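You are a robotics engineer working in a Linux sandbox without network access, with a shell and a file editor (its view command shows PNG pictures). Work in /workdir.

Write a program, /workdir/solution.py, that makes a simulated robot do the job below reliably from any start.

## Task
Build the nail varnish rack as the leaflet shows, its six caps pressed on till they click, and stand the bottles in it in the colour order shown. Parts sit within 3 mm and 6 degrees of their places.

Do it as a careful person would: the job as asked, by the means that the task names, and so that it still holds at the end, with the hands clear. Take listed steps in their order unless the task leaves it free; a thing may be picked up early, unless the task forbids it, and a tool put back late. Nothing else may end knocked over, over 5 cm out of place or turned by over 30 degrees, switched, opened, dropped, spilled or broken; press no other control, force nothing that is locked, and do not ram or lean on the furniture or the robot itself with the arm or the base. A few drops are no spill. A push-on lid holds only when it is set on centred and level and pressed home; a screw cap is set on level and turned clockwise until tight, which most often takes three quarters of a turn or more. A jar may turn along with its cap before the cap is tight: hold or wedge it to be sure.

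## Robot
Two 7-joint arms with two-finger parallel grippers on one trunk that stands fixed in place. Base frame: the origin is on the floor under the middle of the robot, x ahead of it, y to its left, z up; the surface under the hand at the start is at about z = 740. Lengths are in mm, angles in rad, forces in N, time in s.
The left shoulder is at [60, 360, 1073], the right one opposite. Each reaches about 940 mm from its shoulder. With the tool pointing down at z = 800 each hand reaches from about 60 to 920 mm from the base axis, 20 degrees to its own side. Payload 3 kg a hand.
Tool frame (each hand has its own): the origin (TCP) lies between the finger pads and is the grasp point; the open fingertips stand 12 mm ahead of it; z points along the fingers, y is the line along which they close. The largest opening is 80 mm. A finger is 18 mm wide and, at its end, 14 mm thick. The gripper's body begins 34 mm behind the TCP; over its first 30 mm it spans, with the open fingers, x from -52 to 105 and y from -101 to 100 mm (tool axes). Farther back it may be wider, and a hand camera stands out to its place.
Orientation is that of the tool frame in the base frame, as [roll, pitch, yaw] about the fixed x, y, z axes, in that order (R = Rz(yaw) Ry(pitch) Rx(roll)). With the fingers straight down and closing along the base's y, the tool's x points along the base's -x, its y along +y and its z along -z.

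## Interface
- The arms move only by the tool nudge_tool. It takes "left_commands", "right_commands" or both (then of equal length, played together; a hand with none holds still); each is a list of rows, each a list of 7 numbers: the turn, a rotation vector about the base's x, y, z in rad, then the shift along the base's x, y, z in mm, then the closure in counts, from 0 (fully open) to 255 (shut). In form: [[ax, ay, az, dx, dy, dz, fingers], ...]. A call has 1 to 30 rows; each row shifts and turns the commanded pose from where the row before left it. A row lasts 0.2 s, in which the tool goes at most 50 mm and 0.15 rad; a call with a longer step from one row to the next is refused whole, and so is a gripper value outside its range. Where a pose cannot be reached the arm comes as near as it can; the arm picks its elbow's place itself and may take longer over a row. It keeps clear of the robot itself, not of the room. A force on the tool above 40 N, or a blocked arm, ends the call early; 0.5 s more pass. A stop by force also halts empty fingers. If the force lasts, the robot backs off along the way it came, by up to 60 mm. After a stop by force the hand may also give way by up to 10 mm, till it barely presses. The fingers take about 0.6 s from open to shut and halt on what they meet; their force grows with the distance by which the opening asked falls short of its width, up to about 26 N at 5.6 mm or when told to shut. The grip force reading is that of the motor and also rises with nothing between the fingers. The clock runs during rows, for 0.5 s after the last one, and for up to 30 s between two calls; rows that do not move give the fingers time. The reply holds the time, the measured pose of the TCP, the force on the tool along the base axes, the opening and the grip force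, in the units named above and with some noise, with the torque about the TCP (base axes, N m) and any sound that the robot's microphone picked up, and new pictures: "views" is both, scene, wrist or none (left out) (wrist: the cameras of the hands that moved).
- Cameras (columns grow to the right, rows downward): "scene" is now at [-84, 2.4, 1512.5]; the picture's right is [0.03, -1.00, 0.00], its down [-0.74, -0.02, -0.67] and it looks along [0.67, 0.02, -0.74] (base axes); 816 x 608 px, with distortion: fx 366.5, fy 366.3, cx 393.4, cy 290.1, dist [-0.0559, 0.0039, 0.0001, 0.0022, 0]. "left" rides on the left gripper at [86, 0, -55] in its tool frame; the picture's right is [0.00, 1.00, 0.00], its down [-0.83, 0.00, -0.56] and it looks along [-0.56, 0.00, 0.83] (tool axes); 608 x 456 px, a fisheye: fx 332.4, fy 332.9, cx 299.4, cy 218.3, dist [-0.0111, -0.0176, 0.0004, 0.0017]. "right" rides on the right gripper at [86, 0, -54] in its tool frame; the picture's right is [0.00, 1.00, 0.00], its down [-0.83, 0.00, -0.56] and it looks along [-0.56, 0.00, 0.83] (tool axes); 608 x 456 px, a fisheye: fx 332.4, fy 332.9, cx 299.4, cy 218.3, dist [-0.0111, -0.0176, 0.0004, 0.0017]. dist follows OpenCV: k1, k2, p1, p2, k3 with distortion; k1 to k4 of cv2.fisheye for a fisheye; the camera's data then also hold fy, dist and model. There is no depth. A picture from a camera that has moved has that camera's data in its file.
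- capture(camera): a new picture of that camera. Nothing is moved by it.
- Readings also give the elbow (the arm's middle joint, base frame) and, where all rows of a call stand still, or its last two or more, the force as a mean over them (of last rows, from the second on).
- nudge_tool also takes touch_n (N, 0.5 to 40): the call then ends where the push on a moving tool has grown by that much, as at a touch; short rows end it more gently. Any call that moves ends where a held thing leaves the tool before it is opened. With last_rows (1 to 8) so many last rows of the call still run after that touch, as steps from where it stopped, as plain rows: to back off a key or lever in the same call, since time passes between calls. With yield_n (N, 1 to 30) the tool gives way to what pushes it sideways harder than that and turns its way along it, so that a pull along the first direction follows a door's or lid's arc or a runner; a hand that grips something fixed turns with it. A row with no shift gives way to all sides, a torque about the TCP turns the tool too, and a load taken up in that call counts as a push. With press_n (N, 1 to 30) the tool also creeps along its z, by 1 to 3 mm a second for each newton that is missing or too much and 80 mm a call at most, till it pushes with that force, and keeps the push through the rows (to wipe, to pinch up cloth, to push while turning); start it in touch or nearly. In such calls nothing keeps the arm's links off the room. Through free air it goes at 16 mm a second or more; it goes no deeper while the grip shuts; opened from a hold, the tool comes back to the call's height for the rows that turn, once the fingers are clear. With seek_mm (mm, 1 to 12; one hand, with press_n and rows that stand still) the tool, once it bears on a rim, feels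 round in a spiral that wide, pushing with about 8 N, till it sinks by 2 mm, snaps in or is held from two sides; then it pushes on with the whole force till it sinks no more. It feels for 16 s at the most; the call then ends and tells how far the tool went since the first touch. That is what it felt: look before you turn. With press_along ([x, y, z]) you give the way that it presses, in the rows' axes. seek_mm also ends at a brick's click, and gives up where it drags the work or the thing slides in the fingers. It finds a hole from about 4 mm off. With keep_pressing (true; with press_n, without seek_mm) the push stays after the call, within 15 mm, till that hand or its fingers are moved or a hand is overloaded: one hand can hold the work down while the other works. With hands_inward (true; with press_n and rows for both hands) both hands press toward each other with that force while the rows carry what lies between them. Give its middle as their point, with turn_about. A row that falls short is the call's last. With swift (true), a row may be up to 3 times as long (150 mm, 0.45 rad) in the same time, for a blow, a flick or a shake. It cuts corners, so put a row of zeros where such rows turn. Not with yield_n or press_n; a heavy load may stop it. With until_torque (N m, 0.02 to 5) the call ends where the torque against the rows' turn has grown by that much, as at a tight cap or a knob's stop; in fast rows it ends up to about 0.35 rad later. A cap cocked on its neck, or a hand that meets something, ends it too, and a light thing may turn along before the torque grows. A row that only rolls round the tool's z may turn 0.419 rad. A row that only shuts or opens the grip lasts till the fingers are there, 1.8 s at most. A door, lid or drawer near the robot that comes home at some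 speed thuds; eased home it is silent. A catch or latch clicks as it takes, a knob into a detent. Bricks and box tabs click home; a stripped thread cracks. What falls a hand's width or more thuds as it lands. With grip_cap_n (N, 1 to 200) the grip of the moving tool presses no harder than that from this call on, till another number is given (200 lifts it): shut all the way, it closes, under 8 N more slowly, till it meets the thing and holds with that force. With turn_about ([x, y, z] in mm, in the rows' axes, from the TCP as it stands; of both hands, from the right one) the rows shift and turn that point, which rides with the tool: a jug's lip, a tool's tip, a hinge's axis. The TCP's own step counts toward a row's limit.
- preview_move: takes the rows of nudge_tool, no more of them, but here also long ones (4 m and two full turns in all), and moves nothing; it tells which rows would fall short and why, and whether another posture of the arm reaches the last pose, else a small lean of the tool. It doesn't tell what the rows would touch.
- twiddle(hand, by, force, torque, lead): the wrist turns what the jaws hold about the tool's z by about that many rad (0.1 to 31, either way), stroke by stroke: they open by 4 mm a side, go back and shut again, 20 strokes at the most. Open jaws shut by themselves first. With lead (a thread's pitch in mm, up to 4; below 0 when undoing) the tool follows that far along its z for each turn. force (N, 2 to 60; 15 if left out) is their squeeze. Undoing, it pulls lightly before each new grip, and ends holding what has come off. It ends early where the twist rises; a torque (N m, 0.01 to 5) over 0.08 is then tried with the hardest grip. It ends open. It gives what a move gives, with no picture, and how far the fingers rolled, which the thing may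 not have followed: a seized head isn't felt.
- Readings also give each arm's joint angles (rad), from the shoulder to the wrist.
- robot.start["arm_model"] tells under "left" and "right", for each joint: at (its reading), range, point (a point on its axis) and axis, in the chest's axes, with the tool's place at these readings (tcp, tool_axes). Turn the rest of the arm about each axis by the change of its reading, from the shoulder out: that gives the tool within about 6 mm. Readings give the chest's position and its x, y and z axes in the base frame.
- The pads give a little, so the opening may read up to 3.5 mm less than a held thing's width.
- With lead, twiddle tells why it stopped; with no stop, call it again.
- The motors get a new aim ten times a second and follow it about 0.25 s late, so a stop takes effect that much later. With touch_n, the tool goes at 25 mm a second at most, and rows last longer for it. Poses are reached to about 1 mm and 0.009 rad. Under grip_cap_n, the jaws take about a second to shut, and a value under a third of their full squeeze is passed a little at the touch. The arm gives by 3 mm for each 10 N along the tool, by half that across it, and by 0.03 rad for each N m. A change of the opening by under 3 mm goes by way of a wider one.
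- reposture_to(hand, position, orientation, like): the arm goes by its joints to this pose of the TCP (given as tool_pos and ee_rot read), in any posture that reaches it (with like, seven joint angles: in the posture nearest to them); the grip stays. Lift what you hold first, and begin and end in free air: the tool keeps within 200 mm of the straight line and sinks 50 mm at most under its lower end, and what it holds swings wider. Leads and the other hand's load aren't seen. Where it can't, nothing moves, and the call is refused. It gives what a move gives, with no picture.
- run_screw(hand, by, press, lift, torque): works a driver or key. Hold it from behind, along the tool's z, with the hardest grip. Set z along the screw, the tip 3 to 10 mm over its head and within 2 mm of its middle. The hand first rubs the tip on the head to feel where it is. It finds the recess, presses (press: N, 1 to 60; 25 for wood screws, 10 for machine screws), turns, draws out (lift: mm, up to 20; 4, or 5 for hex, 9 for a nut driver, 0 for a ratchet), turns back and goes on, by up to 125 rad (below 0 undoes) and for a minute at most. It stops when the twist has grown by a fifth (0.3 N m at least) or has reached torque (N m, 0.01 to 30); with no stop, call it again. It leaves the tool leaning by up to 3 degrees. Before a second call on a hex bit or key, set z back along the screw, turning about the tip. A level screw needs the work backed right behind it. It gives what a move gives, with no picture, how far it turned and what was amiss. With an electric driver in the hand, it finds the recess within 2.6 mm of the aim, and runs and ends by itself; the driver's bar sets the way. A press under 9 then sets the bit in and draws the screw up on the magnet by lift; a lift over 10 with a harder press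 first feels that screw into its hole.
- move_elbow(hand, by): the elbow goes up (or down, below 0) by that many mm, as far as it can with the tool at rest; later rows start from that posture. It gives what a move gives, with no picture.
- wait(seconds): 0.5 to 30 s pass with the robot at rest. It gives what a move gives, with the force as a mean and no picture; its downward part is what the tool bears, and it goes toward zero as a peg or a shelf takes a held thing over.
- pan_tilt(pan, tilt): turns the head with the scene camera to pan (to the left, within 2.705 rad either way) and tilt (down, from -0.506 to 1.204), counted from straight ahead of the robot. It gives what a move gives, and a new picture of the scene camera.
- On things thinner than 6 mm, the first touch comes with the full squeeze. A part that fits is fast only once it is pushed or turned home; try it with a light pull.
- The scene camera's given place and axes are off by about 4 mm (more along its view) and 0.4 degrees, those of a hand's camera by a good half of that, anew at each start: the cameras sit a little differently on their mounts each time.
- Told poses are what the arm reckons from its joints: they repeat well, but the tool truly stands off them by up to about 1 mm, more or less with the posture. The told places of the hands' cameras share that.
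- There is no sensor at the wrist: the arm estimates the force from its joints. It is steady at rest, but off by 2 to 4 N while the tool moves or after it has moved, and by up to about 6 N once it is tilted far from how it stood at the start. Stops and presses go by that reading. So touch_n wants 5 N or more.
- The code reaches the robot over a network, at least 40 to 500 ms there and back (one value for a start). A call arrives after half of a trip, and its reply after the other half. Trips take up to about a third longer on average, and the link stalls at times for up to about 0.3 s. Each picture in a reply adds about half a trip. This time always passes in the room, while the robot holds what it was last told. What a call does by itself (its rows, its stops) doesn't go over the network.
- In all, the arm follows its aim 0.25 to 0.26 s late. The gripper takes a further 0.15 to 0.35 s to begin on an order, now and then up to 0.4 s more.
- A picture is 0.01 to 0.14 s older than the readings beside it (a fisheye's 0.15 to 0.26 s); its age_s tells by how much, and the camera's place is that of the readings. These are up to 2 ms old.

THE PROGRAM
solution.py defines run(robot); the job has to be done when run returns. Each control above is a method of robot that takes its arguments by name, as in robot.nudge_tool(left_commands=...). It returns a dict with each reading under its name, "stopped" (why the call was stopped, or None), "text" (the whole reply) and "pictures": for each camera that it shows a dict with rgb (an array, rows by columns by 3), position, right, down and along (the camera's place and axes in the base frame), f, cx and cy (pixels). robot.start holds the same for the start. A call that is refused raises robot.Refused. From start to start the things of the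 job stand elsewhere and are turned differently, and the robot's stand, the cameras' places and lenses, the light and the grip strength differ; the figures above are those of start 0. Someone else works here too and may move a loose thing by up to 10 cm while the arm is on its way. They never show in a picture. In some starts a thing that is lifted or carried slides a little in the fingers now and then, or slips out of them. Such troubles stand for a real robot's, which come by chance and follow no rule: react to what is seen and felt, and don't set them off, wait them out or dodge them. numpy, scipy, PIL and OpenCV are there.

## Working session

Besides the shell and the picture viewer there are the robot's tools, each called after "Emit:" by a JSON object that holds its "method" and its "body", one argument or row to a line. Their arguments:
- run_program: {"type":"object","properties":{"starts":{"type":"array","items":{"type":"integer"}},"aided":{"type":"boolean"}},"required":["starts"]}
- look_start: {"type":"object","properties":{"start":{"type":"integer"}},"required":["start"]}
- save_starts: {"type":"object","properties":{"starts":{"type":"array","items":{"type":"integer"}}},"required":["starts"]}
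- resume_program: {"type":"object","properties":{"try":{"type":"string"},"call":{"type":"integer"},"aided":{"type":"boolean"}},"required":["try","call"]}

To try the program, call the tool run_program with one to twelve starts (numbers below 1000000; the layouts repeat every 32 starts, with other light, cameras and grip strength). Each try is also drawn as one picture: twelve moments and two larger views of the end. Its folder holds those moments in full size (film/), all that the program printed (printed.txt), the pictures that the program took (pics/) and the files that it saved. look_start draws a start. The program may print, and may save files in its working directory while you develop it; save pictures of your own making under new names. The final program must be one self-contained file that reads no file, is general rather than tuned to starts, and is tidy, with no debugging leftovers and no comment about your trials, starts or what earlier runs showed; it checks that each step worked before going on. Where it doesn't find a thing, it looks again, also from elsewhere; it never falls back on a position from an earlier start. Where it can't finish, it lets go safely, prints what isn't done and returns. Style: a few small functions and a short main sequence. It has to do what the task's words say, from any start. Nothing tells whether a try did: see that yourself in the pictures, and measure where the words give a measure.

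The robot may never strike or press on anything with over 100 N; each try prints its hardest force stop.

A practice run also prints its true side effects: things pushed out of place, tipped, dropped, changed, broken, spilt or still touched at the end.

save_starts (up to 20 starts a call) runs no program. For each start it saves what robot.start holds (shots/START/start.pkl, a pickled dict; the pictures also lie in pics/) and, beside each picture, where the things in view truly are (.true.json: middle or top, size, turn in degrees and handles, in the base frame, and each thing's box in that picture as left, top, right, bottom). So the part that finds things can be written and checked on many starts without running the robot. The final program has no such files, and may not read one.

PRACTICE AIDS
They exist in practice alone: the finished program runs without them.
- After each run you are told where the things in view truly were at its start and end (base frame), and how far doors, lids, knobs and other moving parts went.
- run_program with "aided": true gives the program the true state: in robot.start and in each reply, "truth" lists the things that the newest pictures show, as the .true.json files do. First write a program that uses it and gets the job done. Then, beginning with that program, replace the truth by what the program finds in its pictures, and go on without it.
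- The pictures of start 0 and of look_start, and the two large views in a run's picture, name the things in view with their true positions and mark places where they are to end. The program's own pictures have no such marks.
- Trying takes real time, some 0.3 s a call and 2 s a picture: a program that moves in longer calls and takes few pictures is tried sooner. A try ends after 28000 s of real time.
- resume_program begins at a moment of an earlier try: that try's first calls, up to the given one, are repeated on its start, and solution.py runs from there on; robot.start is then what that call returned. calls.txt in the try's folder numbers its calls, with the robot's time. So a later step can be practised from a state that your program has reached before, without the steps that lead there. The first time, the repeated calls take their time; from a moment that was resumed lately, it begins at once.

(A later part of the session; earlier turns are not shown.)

Emit:
{"method": "run_program", "body": {
  "starts": [182,186,188,190,191,197,199,203,194,208,215,198],
  "aided": true
}}

```text
start 182: the program ran to its end; ended at 1715 s after 882 calls; force stops 0; side effects: none; picture: runs/020_start182/film.png
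truly, at the start (base frame, mm): rack base middle [688.0, 75.0, 757.0], turned -90.0 degrees; stepped rack side middle [688.0, -78.0, 798.0], turned -90.0 degrees; stepped rack side middle [688.0, -124.0, 798.0], turned -90.0 degrees; rack shelf middle [496.0, 209.0, 751.0], turned 127.0 degrees; red varnish bottle middle [748.0, -238.0, 784.0], turned -11.0 degrees; orange varnish bottle middle [546.0, -263.0, 784.0], turned 89.0 degrees; yellow varnish bottle middle [408.0, -212.0, 778.0], turned 125.0 degrees; rack shelf middle [570.0, 421.0, 752.0], turned -68.0 degrees; green varnish bottle middle [807.0, 12.0, 784.0], turned 24.0 degrees; teal varnish bottle middle [774.0, -369.0, 778.0], turned 68.0 degrees; blue varnish bottle middle [802.0, 98.0, 784.0], turned 134.0 degrees; rack shelf middle [720.0, 335.0, 752.0], turned -90.0 degrees; purple varnish bottle middle [636.0, -422.0, 778.0], turned 149.0 degrees; pink varnish bottle middle [695.0, -317.0, 784.0], turned 7.0 degrees; white varnish bottle middle [899.0, -32.0, 778.0], turned -66.0 degrees; gold end cap middle [777.0, 540.0, 747.0], turned -179.0 degrees
truly, at the end (base frame, mm): rack base middle [746.0, 59.0, 757.0], turned -90.0 degrees; stepped rack side middle [746.0, -29.0, 808.0], turned -90.0 degrees; stepped rack side middle [746.0, 147.0, 808.0], turned -90.0 degrees; rack shelf middle [747.0, 58.0, 816.0], turned 90.0 degrees; red varnish bottle middle [701.0, 106.0, 824.0], turned 35.0 degrees; orange varnish bottle middle [699.0, 58.0, 824.0], turned 119.0 degrees; yellow varnish bottle middle [699.0, 10.0, 824.0], turned 155.0 degrees; rack shelf middle [700.0, 58.0, 788.0], turned -90.0 degrees; green varnish bottle middle [746.0, 106.0, 852.0], turned -171.0 degrees; teal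 varnish bottle middle [747.0, 59.0, 852.0], turned 110.0 degrees; blue varnish bottle middle [746.0, 11.0, 852.0], turned -122.0 degrees; rack shelf middle [793.0, 58.0, 844.0], turned -90.0 degrees; purple varnish bottle middle [792.0, 108.0, 880.0], turned -31.0 degrees; pink varnish bottle middle [793.0, 59.0, 880.0], turned 37.0 degrees; white varnish bottle middle [792.0, 10.0, 880.0], turned 144.0 degrees; gold end cap middle [700.0, 146.0, 802.0], turned 167.0 degrees
call 135 Trouble: the side slipped out of the fingers.
call 882 The rack is built and filled.
real 2207 cpu 324

start 186: the program ran to its end; ended at 1345 s after 725 calls; force stops 0; side effects: none; picture: runs/020_start186/film.png
truly, at the start (base frame, mm): rack base middle [653.0, -161.0, 757.0], turned -87.0 degrees; stepped rack side middle [688.0, -328.0, 798.0], turned -90.0 degrees; stepped rack side middle [688.0, -374.0, 798.0], turned -90.0 degrees; rack shelf middle [556.0, 85.0, 752.0], turned -90.0 degrees; red varnish bottle middle [895.0, -418.0, 778.0], turned 171.0 degrees; orange varnish bottle middle [800.0, -512.0, 784.0], turned -27.0 degrees; yellow varnish bottle middle [455.0, -199.0, 755.0], turned -93.0 degrees; rack shelf middle [414.0, 30.0, 746.0], turned 136.0 degrees; green varnish bottle middle [931.0, -198.0, 778.0], turned 46.0 degrees; teal varnish bottle middle [641.0, -624.0, 778.0], turned 91.0 degrees; blue varnish bottle middle [785.0, -160.0, 784.0], turned -98.0 degrees; rack shelf middle [720.0, 85.0, 752.0], turned -90.0 degrees; purple varnish bottle middle [454.0, -472.0, 755.0], turned -87.0 degrees; pink varnish bottle middle [874.0, -392.0, 755.0], turned 92.0 degrees; white varnish bottle middle [558.0, -343.0, 784.0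], turned 103.0 degrees; gold end cap middle [627.0, -21.0, 753.0], turned -81.0 degrees
truly, at the end (base frame, mm): rack base middle [654.0, -161.0, 757.0], turned -87.0 degrees; stepped rack side middle [659.0, -248.0, 808.0], turned -87.0 degrees; stepped rack side middle [649.0, -73.0, 808.0], turned -87.0 degrees; rack shelf middle [655.0, -161.0, 816.0], turned -87.0 degrees; red varnish bottle middle [606.0, -116.0, 824.0], turned 55.0 degrees; orange varnish bottle middle [608.0, -163.0, 824.0], turned 36.0 degrees; yellow varnish bottle middle [612.0, -211.0, 824.0], turned -84.0 degrees; rack shelf middle [609.0, -163.0, 788.0], turned 93.0 degrees; green varnish bottle middle [651.0, -113.0, 852.0], turned -116.0 degrees; teal varnish bottle middle [655.0, -160.0, 852.0], turned 170.0 degrees; blue varnish bottle middle [658.0, -209.0, 852.0], turned -35.0 degrees; rack shelf middle [701.0, -159.0, 844.0], turned -87.0 degrees; purple varnish bottle middle [699.0, -112.0, 880.0], turned 21.0 degrees; pink varnish bottle middle [702.0, -160.0, 880.0], turned -171.0 degrees; white varnish bottle middle [704.0, -205.0, 880.0], turned 152.0 degrees; gold end cap middle [695.0, -70.0, 858.0], turned -93.0 degrees
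call 725 The rack is built and filled.
real 1812 cpu 202

start 188: the program ran to its end; ended at 1049 s after 633 calls; force stops 0; side effects: none; picture: runs/020_start188/film.png
truly, at the start (base frame, mm): rack base middle [580.0, 17.0, 757.0], turned 98.0 degrees; stepped rack side middle [688.0, -128.0, 798.0], turned -90.0 degrees; stepped rack side middle [688.0, -174.0, 798.0], turned -90.0 degrees; rack shelf middle [483.0, 178.0, 751.0], turned -176.0 degrees; red varnish bottle middle [722.0, -357.0, 784.0], turned -59.0 degrees; orange varnish bottle middle [435.0, -412.0, 778.0], turned 120.0 degrees; yellow varnish bottle middle [719.0, -224.0, 784.0], turned -165.0 degrees; rack shelf middle [638.0, 285.0, 752.0], turned -90.0 degrees; green varnish bottle middle [908.0, -202.0, 778.0], turned -113.0 degrees; teal varnish bottle middle [624.0, -471.0, 778.0], turned 30.0 degrees; blue varnish bottle middle [727.0, -431.0, 778.0], turned -104.0 degrees; rack shelf middle [720.0, 285.0, 752.0], turned -90.0 degrees; purple varnish bottle middle [524.0, -236.0, 784.0], turned -159.0 degrees; pink varnish bottle middle [791.0, -33.0, 784.0], turned -8.0 degrees; white varnish bottle middle [590.0, -239.0, 784.0], turned 89.0 degrees; gold end cap middle [540.0, 288.0, 753.0], turned 51.0 degrees
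truly, at the end (base frame, mm): rack base middle [581.0, 17.0, 757.0], turned 98.0 degrees; stepped rack side middle [594.0, -70.0, 808.0], turned -82.0 degrees; stepped rack side middle [568.0, 104.0, 808.0], turned -82.0 degrees; rack shelf middle [626.0, 24.0, 844.0], turned -81.0 degrees; red varnish bottle middle [529.0, 59.0, 824.0], turned -21.0 degrees; orange varnish bottle middle [535.0, 11.0, 824.0], turned -172.0 degrees; yellow varnish bottle middle [543.0, -36.0, 824.0], turned -127.0 degrees; rack shelf middle [536.0, 11.0, 788.0], turned -82.0 degrees; green varnish bottle middle [574.0, 64.0, 852.0], turned 75.0 degrees; teal varnish bottle middle [581.0, 18.0, 852.0], turned 98.0 degrees; blue varnish bottle middle [588.0, -30.0, 852.0], turned -51.0 degrees; rack shelf middle [582.0, 17.0, 816.0], turned -81.0 degrees; purple varnish bottle middle [620.0, 72.0, 880.0], turned -135.0 degrees; pink varnish bottle middle [627.0, 23.0, 880.0], turned -150.0 degrees; white varnish bottle middle [634.0, -23.0, 880.0], turned 126.0 degrees; gold end cap middle [523.0, 97.0, 802.0], turned 105.0 degrees
call 155 Trouble: the fingers missed the gold cap.
call 633 The rack is built and filled.
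real 1633 cpu 185

start 190: the program ran to its end; ended at 1201 s after 666 calls; force stops 0; side effects: none; picture: runs/020_start190/film.png
truly, at the start (base frame, mm): rack base middle [688.0, -25.0, 757.0], turned -90.0 degrees; stepped rack side middle [688.0, -178.0, 798.0], turned -90.0 degrees; stepped rack side middle [688.0, -224.0, 798.0], turned -90.0 degrees; rack shelf middle [551.0, 266.0, 752.0], turned -79.0 degrees; red varnish bottle middle [834.0, -190.0, 778.0], turned 27.0 degrees; orange varnish bottle middle [576.0, -195.0, 784.0], turned 143.0 degrees; yellow varnish bottle middle [420.0, -257.0, 778.0], turned -106.0 degrees; rack shelf middle [638.0, 235.0, 752.0], turned -90.0 degrees; green varnish bottle middle [802.0, -359.0, 784.0], turned 1.0 degrees; teal varnish bottle middle [735.0, -324.0, 784.0], turned 95.0 degrees; blue varnish bottle middle [540.0, -124.0, 784.0], turned 153.0 degrees; rack shelf middle [728.0, 345.0, 752.0], turned -84.0 degrees; purple varnish bottle middle [451.0, 55.0, 778.0], turned -143.0 degrees; pink varnish bottle middle [805.0, -291.0, 784.0], turned 56.0 degrees; white varnish bottle middle [616.0, -506.0, 778.0], turned 81.0 degrees; gold end cap middle [593.0, 106.0, 753.0], turned -52.0 degrees
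truly, at the end (base frame, mm): rack base middle [689.0, -25.0, 757.0], turned -90.0 degrees; stepped rack side middle [689.0, -113.0, 808.0], turned -90.0 degrees; stepped rack side middle [689.0, 63.0, 808.0], turned -90.0 degrees; rack shelf middle [644.0, -25.0, 788.0], turned -90.0 degrees; red varnish bottle middle [644.0, 23.0, 824.0], turned -93.0 degrees; orange varnish bottle middle [643.0, -24.0, 824.0], turned 174.0 degrees; yellow varnish bottle middle [644.0, -73.0, 824.0], turned -76.0 degrees; rack shelf middle [690.0, -25.0, 816.0], turned -90.0 degrees; green varnish bottle middle [690.0, 23.0, 852.0], turned 31.0 degrees; teal varnish bottle middle [690.0, -25.0, 852.0], turned 141.0 degrees; blue varnish bottle middle [689.0, -73.0, 852.0], turned 168.0 degrees; rack shelf middle [736.0, -25.0, 844.0], turned -90.0 degrees; purple varnish bottle middle [736.0, 23.0, 880.0], turned -128.0 degrees; pink varnish bottle middle [736.0, -25.0, 880.0], turned 85.0 degrees; white varnish bottle middle [735.0, -73.0, 880.0], turned 140.0 degrees; gold end cap middle [735.0, 63.0, 858.0], turned 23.0 degrees
call 181 Trouble: the fingers missed the gold cap.
call 666 The rack is built and filled.
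real 1771 cpu 216

start 191: the program ran to its end; ended at 1283 s after 796 calls; force stops 0; side effects: none; picture: runs/020_start191/film.png
truly, at the start (base frame, mm): rack base middle [688.0, -75.0, 757.0], turned -90.0 degrees; stepped rack side middle [688.0, -228.0, 798.0], turned -90.0 degrees; stepped rack side middle [688.0, -274.0, 798.0], turned -90.0 degrees; rack shelf middle [507.0, 252.0, 751.0], turned 106.0 degrees; red varnish bottle middle [552.0, -192.0, 784.0], turned 93.0 degrees; orange varnish bottle middle [621.0, -512.0, 778.0], turned -96.0 degrees; yellow varnish bottle middle [936.0, -130.0, 778.0], turned -87.0 degrees; rack shelf middle [642.0, 153.0, 752.0], turned -94.0 degrees; green varnish bottle middle [616.0, -432.0, 784.0], turned -101.0 degrees; teal varnish bottle middle [527.0, -367.0, 784.0], turned -26.0 degrees; blue varnish bottle middle [529.0, -78.0, 784.0], turned -155.0 degrees; rack shelf middle [720.0, 185.0, 752.0], turned -90.0 degrees; purple varnish bottle middle [539.0, -252.0, 784.0], turned 162.0 degrees; pink varnish bottle middle [538.0, -427.0, 784.0], turned 60.0 degrees; white varnish bottle middle [744.0, -554.0, 778.0], turned 125.0 degrees; gold end cap middle [578.0, 49.0, 753.0], turned -67.0 degrees
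truly, at the end (base frame, mm): rack base middle [689.0, -74.0, 757.0], turned -90.0 degrees; stepped rack side middle [689.0, -162.0, 808.0], turned -90.0 degrees; stepped rack side middle [689.0, 14.0, 808.0], turned -90.0 degrees; rack shelf middle [736.0, -74.0, 844.0], turned 90.0 degrees; red varnish bottle middle [644.0, -26.0, 824.0], turned 108.0 degrees; orange varnish bottle middle [643.0, -74.0, 824.0], turned -36.0 degrees; yellow varnish bottle middle [643.0, -122.0, 824.0], turned 153.0 degrees; rack shelf middle [644.0, -74.0, 788.0], turned -90.0 degrees; green varnish bottle middle [690.0, -27.0, 852.0], turned -71.0 degrees; teal varnish bottle middle [690.0, -75.0, 852.0], turned 34.0 degrees; blue varnish bottle middle [689.0, -123.0, 852.0], turned -140.0 degrees; rack shelf middle [689.0, -74.0, 816.0], turned -90.0 degrees; purple varnish bottle middle [735.0, -27.0, 880.0], turned 177.0 degrees; pink varnish bottle middle [735.0, -74.0, 880.0], turned 120.0 degrees; white varnish bottle middle [735.0, -123.0, 880.0], turned -175.0 degrees; gold end cap middle [689.0, 14.0, 830.0], turned -37.0 degrees
call 136 Trouble: the side doesn't sit right.
call 796 The rack is built and filled.
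real 1893 cpu 247

start 197: the program ran to its end; ended at 1450 s after 814 calls; force stops 0; side effects: none; picture: runs/020_start197/film.png
truly, at the start (base frame, mm): rack base middle [688.0, 75.0, 757.0], turned -90.0 degrees; stepped rack side middle [688.0, -78.0, 798.0], turned -90.0 degrees; stepped rack side middle [688.0, -124.0, 798.0], turned -90.0 degrees; rack shelf middle [517.0, 54.0, 752.0], turned 57.0 degrees; red varnish bottle middle [749.0, -400.0, 778.0], turned 92.0 degrees; orange varnish bottle middle [634.0, -401.0, 778.0], turned -130.0 degrees; yellow varnish bottle middle [824.0, -339.0, 778.0], turned -67.0 degrees; rack shelf middle [638.0, 335.0, 752.0], turned -90.0 degrees; green varnish bottle middle [427.0, -92.0, 778.0], turned 42.0 degrees; teal varnish bottle middle [807.0, -172.0, 784.0], turned -2.0 degrees; blue varnish bottle middle [738.0, -225.0, 784.0], turned 81.0 degrees; rack shelf middle [723.0, 322.0, 752.0], turned -104.0 degrees; purple varnish bottle middle [575.0, -98.0, 784.0], turned -156.0 degrees; pink varnish bottle middle [774.0, -279.0, 784.0], turned 50.0 degrees; white varnish bottle middle [505.0, -384.0, 755.0], turned 167.0 degrees; gold end cap middle [676.0, 533.0, 747.0], turned -20.0 degrees
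truly, at the end (base frame, mm): rack base middle [689.0, 75.0, 757.0], turned -90.0 degrees; stepped rack side middle [689.0, 163.0, 808.0], turned -90.0 degrees; stepped rack side middle [689.0, -13.0, 808.0], turned -90.0 degrees; rack shelf middle [736.0, 75.0, 844.0], turned 90.0 degrees; red varnish bottle middle [643.0, 124.0, 824.0], turned 62.0 degrees; orange varnish bottle middle [644.0, 76.0, 824.0], turned -85.0 degrees; yellow varnish bottle middle [643.0, 27.0, 824.0], turned -22.0 degrees; rack shelf middle [689.0, 75.0, 816.0], turned -90.0 degrees; green varnish bottle middle [690.0, 123.0, 852.0], turned 58.0 degrees; teal varnish bottle middle [688.0, 75.0, 852.0], turned 27.0 degrees; blue varnish bottle middle [689.0, 27.0, 852.0], turned 111.0 degrees; rack shelf middle [643.0, 75.0, 788.0], turned 90.0 degrees; purple varnish bottle middle [735.0, 122.0, 880.0], turned -125.0 degrees; pink varnish bottle middle [736.0, 75.0, 880.0], turned 79.0 degrees; white varnish bottle middle [735.0, 27.0, 880.0], turned 36.0 degrees; gold end cap middle [643.0, 163.0, 802.0], turned -35.0 degrees
call 339 Trouble: the fingers missed the gold cap.
call 814 The rack is built and filled.
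real 2019 cpu 285

start 199: the program ran to its end; ended at 1139 s after 715 calls; force stops 0; side effects: none; picture: runs/020_start199/film.png
truly, at the start (base frame, mm): rack base middle [612.0, 54.0, 757.0], turned 93.0 degrees; stepped rack side middle [688.0, -78.0, 798.0], turned -90.0 degrees; stepped rack side middle [688.0, -124.0, 798.0], turned -90.0 degrees; rack shelf middle [556.0, 335.0, 752.0], turned -90.0 degrees; red varnish bottle middle [485.0, -113.0, 778.0], turned -12.0 degrees; orange varnish bottle middle [682.0, -379.0, 755.0], turned 3.0 degrees; yellow varnish bottle middle [444.0, -212.0, 778.0], turned 169.0 degrees; rack shelf middle [405.0, 265.0, 746.0], turned 40.0 degrees; green varnish bottle middle [744.0, 64.0, 784.0], turned -6.0 degrees; teal varnish bottle middle [587.0, -233.0, 784.0], turned -154.0 degrees; blue varnish bottle middle [604.0, -382.0, 778.0], turned 130.0 degrees; rack shelf middle [702.0, 372.0, 752.0], turned 134.0 degrees; purple varnish bottle middle [873.0, -313.0, 778.0], turned 0.0 degrees; pink varnish bottle middle [726.0, -177.0, 784.0], turned 139.0 degrees; white varnish bottle middle [812.0, -51.0, 784.0], turned 129.0 degrees; gold end cap middle [762.0, 184.0, 753.0], turned 59.0 degrees
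truly, at the end (base frame, mm): rack base middle [614.0, 54.0, 757.0], turned 93.0 degrees; stepped rack side middle [609.0, 142.0, 808.0], turned -87.0 degrees; stepped rack side middle [618.0, -33.0, 808.0], turned -87.0 degrees; rack shelf middle [614.0, 54.0, 816.0], turned -87.0 degrees; red varnish bottle middle [566.0, 101.0, 824.0], turned 6.0 degrees; orange varnish bottle middle [568.0, 52.0, 824.0], turned -54.0 degrees; yellow varnish bottle middle [570.0, 4.0, 824.0], turned -159.0 degrees; rack shelf middle [661.0, 56.0, 844.0], turned -87.0 degrees; green varnish bottle middle [612.0, 102.0, 852.0], turned -49.0 degrees; teal varnish bottle middle [614.0, 54.0, 852.0], turned -121.0 degrees; blue varnish bottle middle [616.0, 7.0, 852.0], turned 178.0 degrees; rack shelf middle [568.0, 52.0, 788.0], turned 93.0 degrees; purple varnish bottle middle [658.0, 104.0, 880.0], turned 168.0 degrees; pink varnish bottle middle [661.0, 57.0, 880.0], turned 172.0 degrees; white varnish bottle middle [663.0, 9.0, 880.0], turned -18.0 degrees; gold end cap middle [655.0, 144.0, 858.0], turned 166.0 degrees
call 715 The rack is built and filled.
real 1737 cpu 212

start 203: the program ran to its end; ended at 1168 s after 634 calls; force stops 0; side effects: none; picture: runs/020_start203/film.png
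truly, at the start (base frame, mm): rack base middle [688.0, -75.0, 757.0], turned -90.0 degrees; stepped rack side middle [688.0, -228.0, 798.0], turned -90.0 degrees; stepped rack side middle [688.0, -274.0, 798.0], turned -90.0 degrees; rack shelf middle [547.0, -37.0, 752.0], turned 82.0 degrees; red varnish bottle middle [833.0, -541.0, 778.0], turned -132.0 degrees; orange varnish bottle middle [673.0, -395.0, 784.0], turned 48.0 degrees; yellow varnish bottle middle [527.0, -453.0, 784.0], turned -105.0 degrees; rack shelf middle [631.0, 221.0, 752.0], turned -91.0 degrees; green varnish bottle middle [777.0, -436.0, 784.0], turned 25.0 degrees; teal varnish bottle middle [536.0, -189.0, 784.0], turned -75.0 degrees; blue varnish bottle middle [577.0, -444.0, 784.0], turned 90.0 degrees; rack shelf middle [720.0, 185.0, 752.0], turned -90.0 degrees; purple varnish bottle middle [648.0, -542.0, 778.0], turned -130.0 degrees; pink varnish bottle middle [564.0, -324.0, 784.0], turned -28.0 degrees; white varnish bottle middle [515.0, -573.0, 778.0], turned 110.0 degrees; gold end cap middle [662.0, 87.0, 753.0], turned 129.0 degrees
truly, at the end (base frame, mm): rack base middle [689.0, -75.0, 757.0], turned -90.0 degrees; stepped rack side middle [689.0, -163.0, 808.0], turned -90.0 degrees; stepped rack side middle [689.0, 13.0, 808.0], turned -90.0 degrees; rack shelf middle [644.0, -75.0, 788.0], turned 90.0 degrees; red varnish bottle middle [644.0, -27.0, 824.0], turned 124.0 degrees; orange varnish bottle middle [644.0, -74.0, 824.0], turned 92.0 degrees; yellow varnish bottle middle [644.0, -123.0, 824.0], turned -45.0 degrees; rack shelf middle [736.0, -75.0, 844.0], turned -90.0 degrees; green varnish bottle middle [690.0, -27.0, 852.0], turned 55.0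 degrees; teal varnish bottle middle [690.0, -74.0, 852.0], turned -45.0 degrees; blue varnish bottle middle [690.0, -123.0, 852.0], turned 150.0 degrees; rack shelf middle [690.0, -75.0, 816.0], turned -90.0 degrees; purple varnish bottle middle [735.0, -27.0, 880.0], turned -86.0 degrees; pink varnish bottle middle [736.0, -74.0, 880.0], turned 17.0 degrees; white varnish bottle middle [736.0, -123.0, 880.0], turned -176.0 degrees; gold end cap middle [735.0, -163.0, 858.0], turned -171.0 degrees
call 634 The rack is built and filled.
real 1696 cpu 198

start 194: the program ran to its end; ended at 1034 s after 644 calls; force stops 0; side effects: none; picture: runs/020_start194/film.png
truly, at the start (base frame, mm): rack base middle [688.0, -75.0, 757.0], turned -90.0 degrees; stepped rack side middle [688.0, -228.0, 798.0], turned -90.0 degrees; stepped rack side middle [688.0, -274.0, 798.0], turned -90.0 degrees; rack shelf middle [507.0, -141.0, 751.0], turned 89.0 degrees; red varnish bottle middle [463.0, -478.0, 778.0], turned -17.0 degrees; orange varnish bottle middle [735.0, -346.0, 784.0], turned 101.0 degrees; yellow varnish bottle middle [416.0, -230.0, 778.0], turned 62.0 degrees; rack shelf middle [536.0, 273.0, 752.0], turned 52.0 degrees; green varnish bottle middle [434.0, -289.0, 778.0], turned -27.0 degrees; teal varnish bottle middle [784.0, -550.0, 778.0], turned -127.0 degrees; blue varnish bottle middle [568.0, -66.0, 784.0], turned -115.0 degrees; rack shelf middle [720.0, 185.0, 752.0], turned -90.0 degrees; purple varnish bottle middle [881.0, -154.0, 778.0], turned -122.0 degrees; pink varnish bottle middle [544.0, -325.0, 784.0], turned 90.0 degrees; white varnish bottle middle [575.0, -429.0, 784.0], turned -105.0 degrees; gold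 end cap middle [785.0, 191.0, 753.0], turned 177.0 degrees
truly, at the end (base frame, mm): rack base middle [689.0, -75.0, 757.0], turned -90.0 degrees; stepped rack side middle [689.0, -162.0, 808.0], turned -90.0 degrees; stepped rack side middle [689.0, 13.0, 808.0], turned -90.0 degrees; rack shelf middle [735.0, -74.0, 844.0], turned 90.0 degrees; red varnish bottle middle [643.0, -27.0, 824.0], turned 28.0 degrees; orange varnish bottle middle [643.0, -75.0, 824.0], turned 146.0 degrees; yellow varnish bottle middle [643.0, -122.0, 824.0], turned 77.0 degrees; rack shelf middle [643.0, -74.0, 788.0], turned -90.0 degrees; green varnish bottle middle [690.0, -26.0, 852.0], turned -13.0 degrees; teal varnish bottle middle [690.0, -74.0, 852.0], turned -67.0 degrees; blue varnish bottle middle [689.0, -123.0, 852.0], turned -70.0 degrees; rack shelf middle [688.0, -74.0, 816.0], turned -90.0 degrees; purple varnish bottle middle [734.0, -27.0, 880.0], turned -2.0 degrees; pink varnish bottle middle [735.0, -74.0, 880.0], turned 135.0 degrees; white varnish bottle middle [735.0, -122.0, 880.0], turned -45.0 degrees; gold end cap middle [689.0, 13.0, 830.0], turned 177.0 degrees
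call 644 The rack is built and filled.
real 1594 cpu 188

start 208: the program ran to its end; ended at 1687 s after 917 calls; force stops 1, the hardest at 40 N; side effects: none; picture: runs/020_start208/film.png
truly, at the start (base frame, mm): rack base middle [783.0, 60.0, 757.0], turned -91.0 degrees; stepped rack side middle [738.0, -78.0, 798.0], turned -90.0 degrees; stepped rack side middle [738.0, -124.0, 798.0], turned -90.0 degrees; rack shelf middle [543.0, 350.0, 751.0], turned -131.0 degrees; red varnish bottle middle [503.0, 98.0, 778.0], turned -66.0 degrees; orange varnish bottle middle [864.0, -269.0, 784.0], turned 81.0 degrees; yellow varnish bottle middle [755.0, -304.0, 784.0], turned -31.0 degrees; rack shelf middle [688.0, 335.0, 752.0], turned -90.0 degrees; green varnish bottle middle [439.0, -167.0, 778.0], turned 119.0 degrees; teal varnish bottle middle [703.0, -337.0, 778.0], turned 81.0 degrees; blue varnish bottle middle [513.0, 10.0, 778.0], turned -13.0 degrees; rack shelf middle [770.0, 335.0, 752.0], turned -90.0 degrees; purple varnish bottle middle [543.0, -363.0, 778.0], turned -103.0 degrees; pink varnish bottle middle [894.0, -139.0, 778.0], turned -32.0 degrees; white varnish bottle middle [918.0, 138.0, 778.0], turned -155.0 degrees; gold end cap middle [831.0, 540.0, 747.0], turned 44.0 degrees
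truly, at the end (base frame, mm): rack base middle [745.0, 61.0, 757.0], turned -90.0 degrees; stepped rack side middle [746.0, 148.0, 808.0], turned -90.0 degrees; stepped rack side middle [744.0, -27.0, 808.0], turned -90.0 degrees; rack shelf middle [700.0, 60.0, 788.0], turned 90.0 degrees; red varnish bottle middle [699.0, 108.0, 824.0], turned -52.0 degrees; orange varnish bottle middle [700.0, 61.0, 824.0], turned 126.0 degrees; yellow varnish bottle middle [699.0, 13.0, 824.0], turned 16.0 degrees; rack shelf middle [746.0, 60.0, 816.0], turned -90.0 degrees; green varnish bottle middle [746.0, 108.0, 852.0], turned -62.0 degrees; teal varnish bottle middle [746.0, 61.0, 852.0], turned 110.0 degrees; blue varnish bottle middle [746.0, 12.0, 852.0], turned -13.0 degrees; rack shelf middle [791.0, 60.0, 844.0], turned -90.0 degrees; purple varnish bottle middle [791.0, 108.0, 880.0], turned 121.0 degrees; pink varnish bottle middle [791.0, 60.0, 880.0], turned -2.0 degrees; white varnish bottle middle [791.0, 12.0, 880.0], turned 7.0 degrees; gold end cap middle [792.0, 148.0, 858.0], turned -107.0 degrees
call 113 Trouble: the left arm was stopped in row 2 (left hand): the force on the tool passed its limit at 40 N (the readings are from after the stop); the commanded pose is now the measured one.
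call 274 Trouble: the shelf slipped out of the fingers.
call 917 The rack is built and filled.
real 2234 cpu 347

start 215: the program ran to its end; ended at 1742 s after 783 calls; force stops 0; side effects: none; picture: runs/020_start215/film.png
truly, at the start (base frame, mm): rack base middle [688.0, -75.0, 757.0], turned -90.0 degrees; stepped rack side middle [688.0, -228.0, 798.0], turned -90.0 degrees; stepped rack side middle [688.0, -274.0, 798.0], turned -90.0 degrees; rack shelf middle [464.0, 176.0, 750.0], turned 9.0 degrees; red varnish bottle middle [888.0, -177.0, 755.0], turned -88.0 degrees; orange varnish bottle middle [635.0, -463.0, 784.0], turned -132.0 degrees; yellow varnish bottle middle [665.0, -532.0, 778.0], turned 126.0 degrees; rack shelf middle [619.0, 186.0, 752.0], turned 95.0 degrees; green varnish bottle middle [445.0, -114.0, 755.0], turned -97.0 degrees; teal varnish bottle middle [798.0, -352.0, 784.0], turned 52.0 degrees; blue varnish bottle middle [466.0, -285.0, 778.0], turned 155.0 degrees; rack shelf middle [720.0, 185.0, 752.0], turned -90.0 degrees; purple varnish bottle middle [403.0, -80.0, 778.0], turned -102.0 degrees; pink varnish bottle middle [893.0, -241.0, 755.0], turned -91.0 degrees; white varnish bottle middle [547.0, -248.0, 784.0], turned -105.0 degrees; gold end cap middle [780.0, 258.0, 753.0], turned 49.0 degrees
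truly, at the end (base frame, mm): rack base middle [689.0, -75.0, 757.0], turned -90.0 degrees; stepped rack side middle [689.0, -163.0, 808.0], turned -90.0 degrees; stepped rack side middle [689.0, 13.0, 808.0], turned -90.0 degrees; rack shelf middle [643.0, -75.0, 788.0], turned -90.0 degrees; red varnish bottle middle [888.0, -177.0, 755.0], turned -88.0 degrees; orange varnish bottle middle [635.0, -463.0, 784.0], turned -132.0 degrees; yellow varnish bottle middle [665.0, -532.0, 778.0], turned 126.0 degrees; rack shelf middle [690.0, -75.0, 816.0], turned 90.0 degrees; green varnish bottle middle [445.0, -114.0, 755.0], turned -97.0 degrees; teal varnish bottle middle [798.0, -352.0, 784.0], turned 52.0 degrees; blue varnish bottle middle [466.0, -285.0, 778.0], turned 155.0 degrees; rack shelf middle [736.0, -75.0, 844.0], turned -90.0 degrees; purple varnish bottle middle [403.0, -80.0, 778.0], turned -102.0 degrees; pink varnish bottle middle [893.0, -241.0, 755.0], turned -91.0 degrees; white varnish bottle middle [547.0, -248.0, 784.0], turned -105.0 degrees; gold end cap middle [689.0, 13.0, 830.0], turned -115.0 degrees
call 34 Trouble: the gold cap isn't where it was.
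call 197 Trouble: the shelf isn't where it was.
call 313 Trouble: the gold cap slipped out of the fingers.
call 475 Trouble: a place is out of reach.
call 506 Trouble: a place is out of reach.
call 575 Trouble: a place is out of reach.
call 643 Trouble: a place is out of reach.
call 712 Trouble: a place is out of reach.
call 781 Trouble: a place is out of reach.
call 783 Not fitted: gold cap, red bottle, orange bottle, yellow bottle, green bottle, teal bottle, blue bottle, purple bottle, pink bottle, white bottle
real 2578 cpu 751

start 198: the program ran to its end; ended at 1093 s after 647 calls; force stops 0; side effects: none; picture: runs/020_start198/film.png
truly, at the start (base frame, mm): rack base middle [662.0, 28.0, 757.0], turned 125.0 degrees; stepped rack side middle [688.0, -128.0, 798.0], turned -90.0 degrees; stepped rack side middle [688.0, -174.0, 798.0], turned -90.0 degrees; rack shelf middle [556.0, 285.0, 752.0], turned -90.0 degrees; red varnish bottle middle [476.0, -41.0, 778.0], turned -95.0 degrees; orange varnish bottle middle [856.0, -153.0, 778.0], turned -97.0 degrees; yellow varnish bottle middle [755.0, -223.0, 784.0], turned -158.0 degrees; rack shelf middle [393.0, 142.0, 746.0], turned -62.0 degrees; green varnish bottle middle [845.0, 36.0, 778.0], turned -51.0 degrees; teal varnish bottle middle [709.0, -311.0, 784.0], turned -58.0 degrees; blue varnish bottle middle [795.0, -280.0, 784.0], turned 100.0 degrees; rack shelf middle [720.0, 285.0, 752.0], turned -90.0 degrees; purple varnish bottle middle [792.0, -436.0, 755.0], turned 4.0 degrees; pink varnish bottle middle [694.0, -483.0, 778.0], turned -59.0 degrees; white varnish bottle middle [443.0, -193.0, 778.0], turned -7.0 degrees; gold end cap middle [826.0, 270.0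, 750.0], turned 171.0 degrees
truly, at the end (base frame, mm): rack base middle [664.0, 28.0, 757.0], turned 125.0 degrees; stepped rack side middle [714.0, -44.0, 808.0], turned -55.0 degrees; stepped rack side middle [614.0, 101.0, 808.0], turned -55.0 degrees; rack shelf middle [664.0, 29.0, 816.0], turned -55.0 degrees; red varnish bottle middle [598.0, 41.0, 824.0], turned -90.0 degrees; orange varnish bottle middle [628.0, 2.0, 824.0], turned 73.0 degrees; yellow varnish bottle middle [654.0, -37.0, 824.0], turned 177.0 degrees; rack shelf middle [627.0, 3.0, 788.0], turned -55.0 degrees; green varnish bottle middle [637.0, 68.0, 852.0], turned 118.0 degrees; teal varnish bottle middle [664.0, 28.0, 852.0], turned -68.0 degrees; blue varnish bottle middle [693.0, -11.0, 852.0], turned 90.0 degrees; rack shelf middle [702.0, 55.0, 844.0], turned -55.0 degrees; purple varnish bottle middle [675.0, 95.0, 880.0], turned 97.0 degrees; pink varnish bottle middle [702.0, 55.0, 880.0], turned -54.0 degrees; white varnish bottle middle [729.0, 15.0, 880.0], turned -48.0 degrees; gold end cap middle [752.0, -17.0, 858.0], turned 160.0 degrees
call 647 The rack is built and filled.
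real 1604 cpu 175
```

```bash
cd /workdir && ls && wc -l src/*.py && ls runs | tail -30
```

```text
build.sh
dev
last.sh
old
pics
runs
shots
solution.py
src
start0
t.py
tab.py
tables
  221 src/s1_shapes.py
  224 src/s2_vision.py
  223 src/s3_find.py
  269 src/s4_plan.py
  158 src/s5_table.py
  449 src/s6_act.py
 1544 total
015_start123
015_start149
015_start157
016_start161
016_start162
016_start165
016_start167
016_start168
016_start169
016_start171
016_start172
016_start173
016_start174
016_start175
016_start180
017_start169
018_start169
019_start169
020_start182
020_start186
020_start188
020_start190
020_start191
020_start194
020_start197
020_start198
020_start199
020_start203
020_start208
020_start215
```

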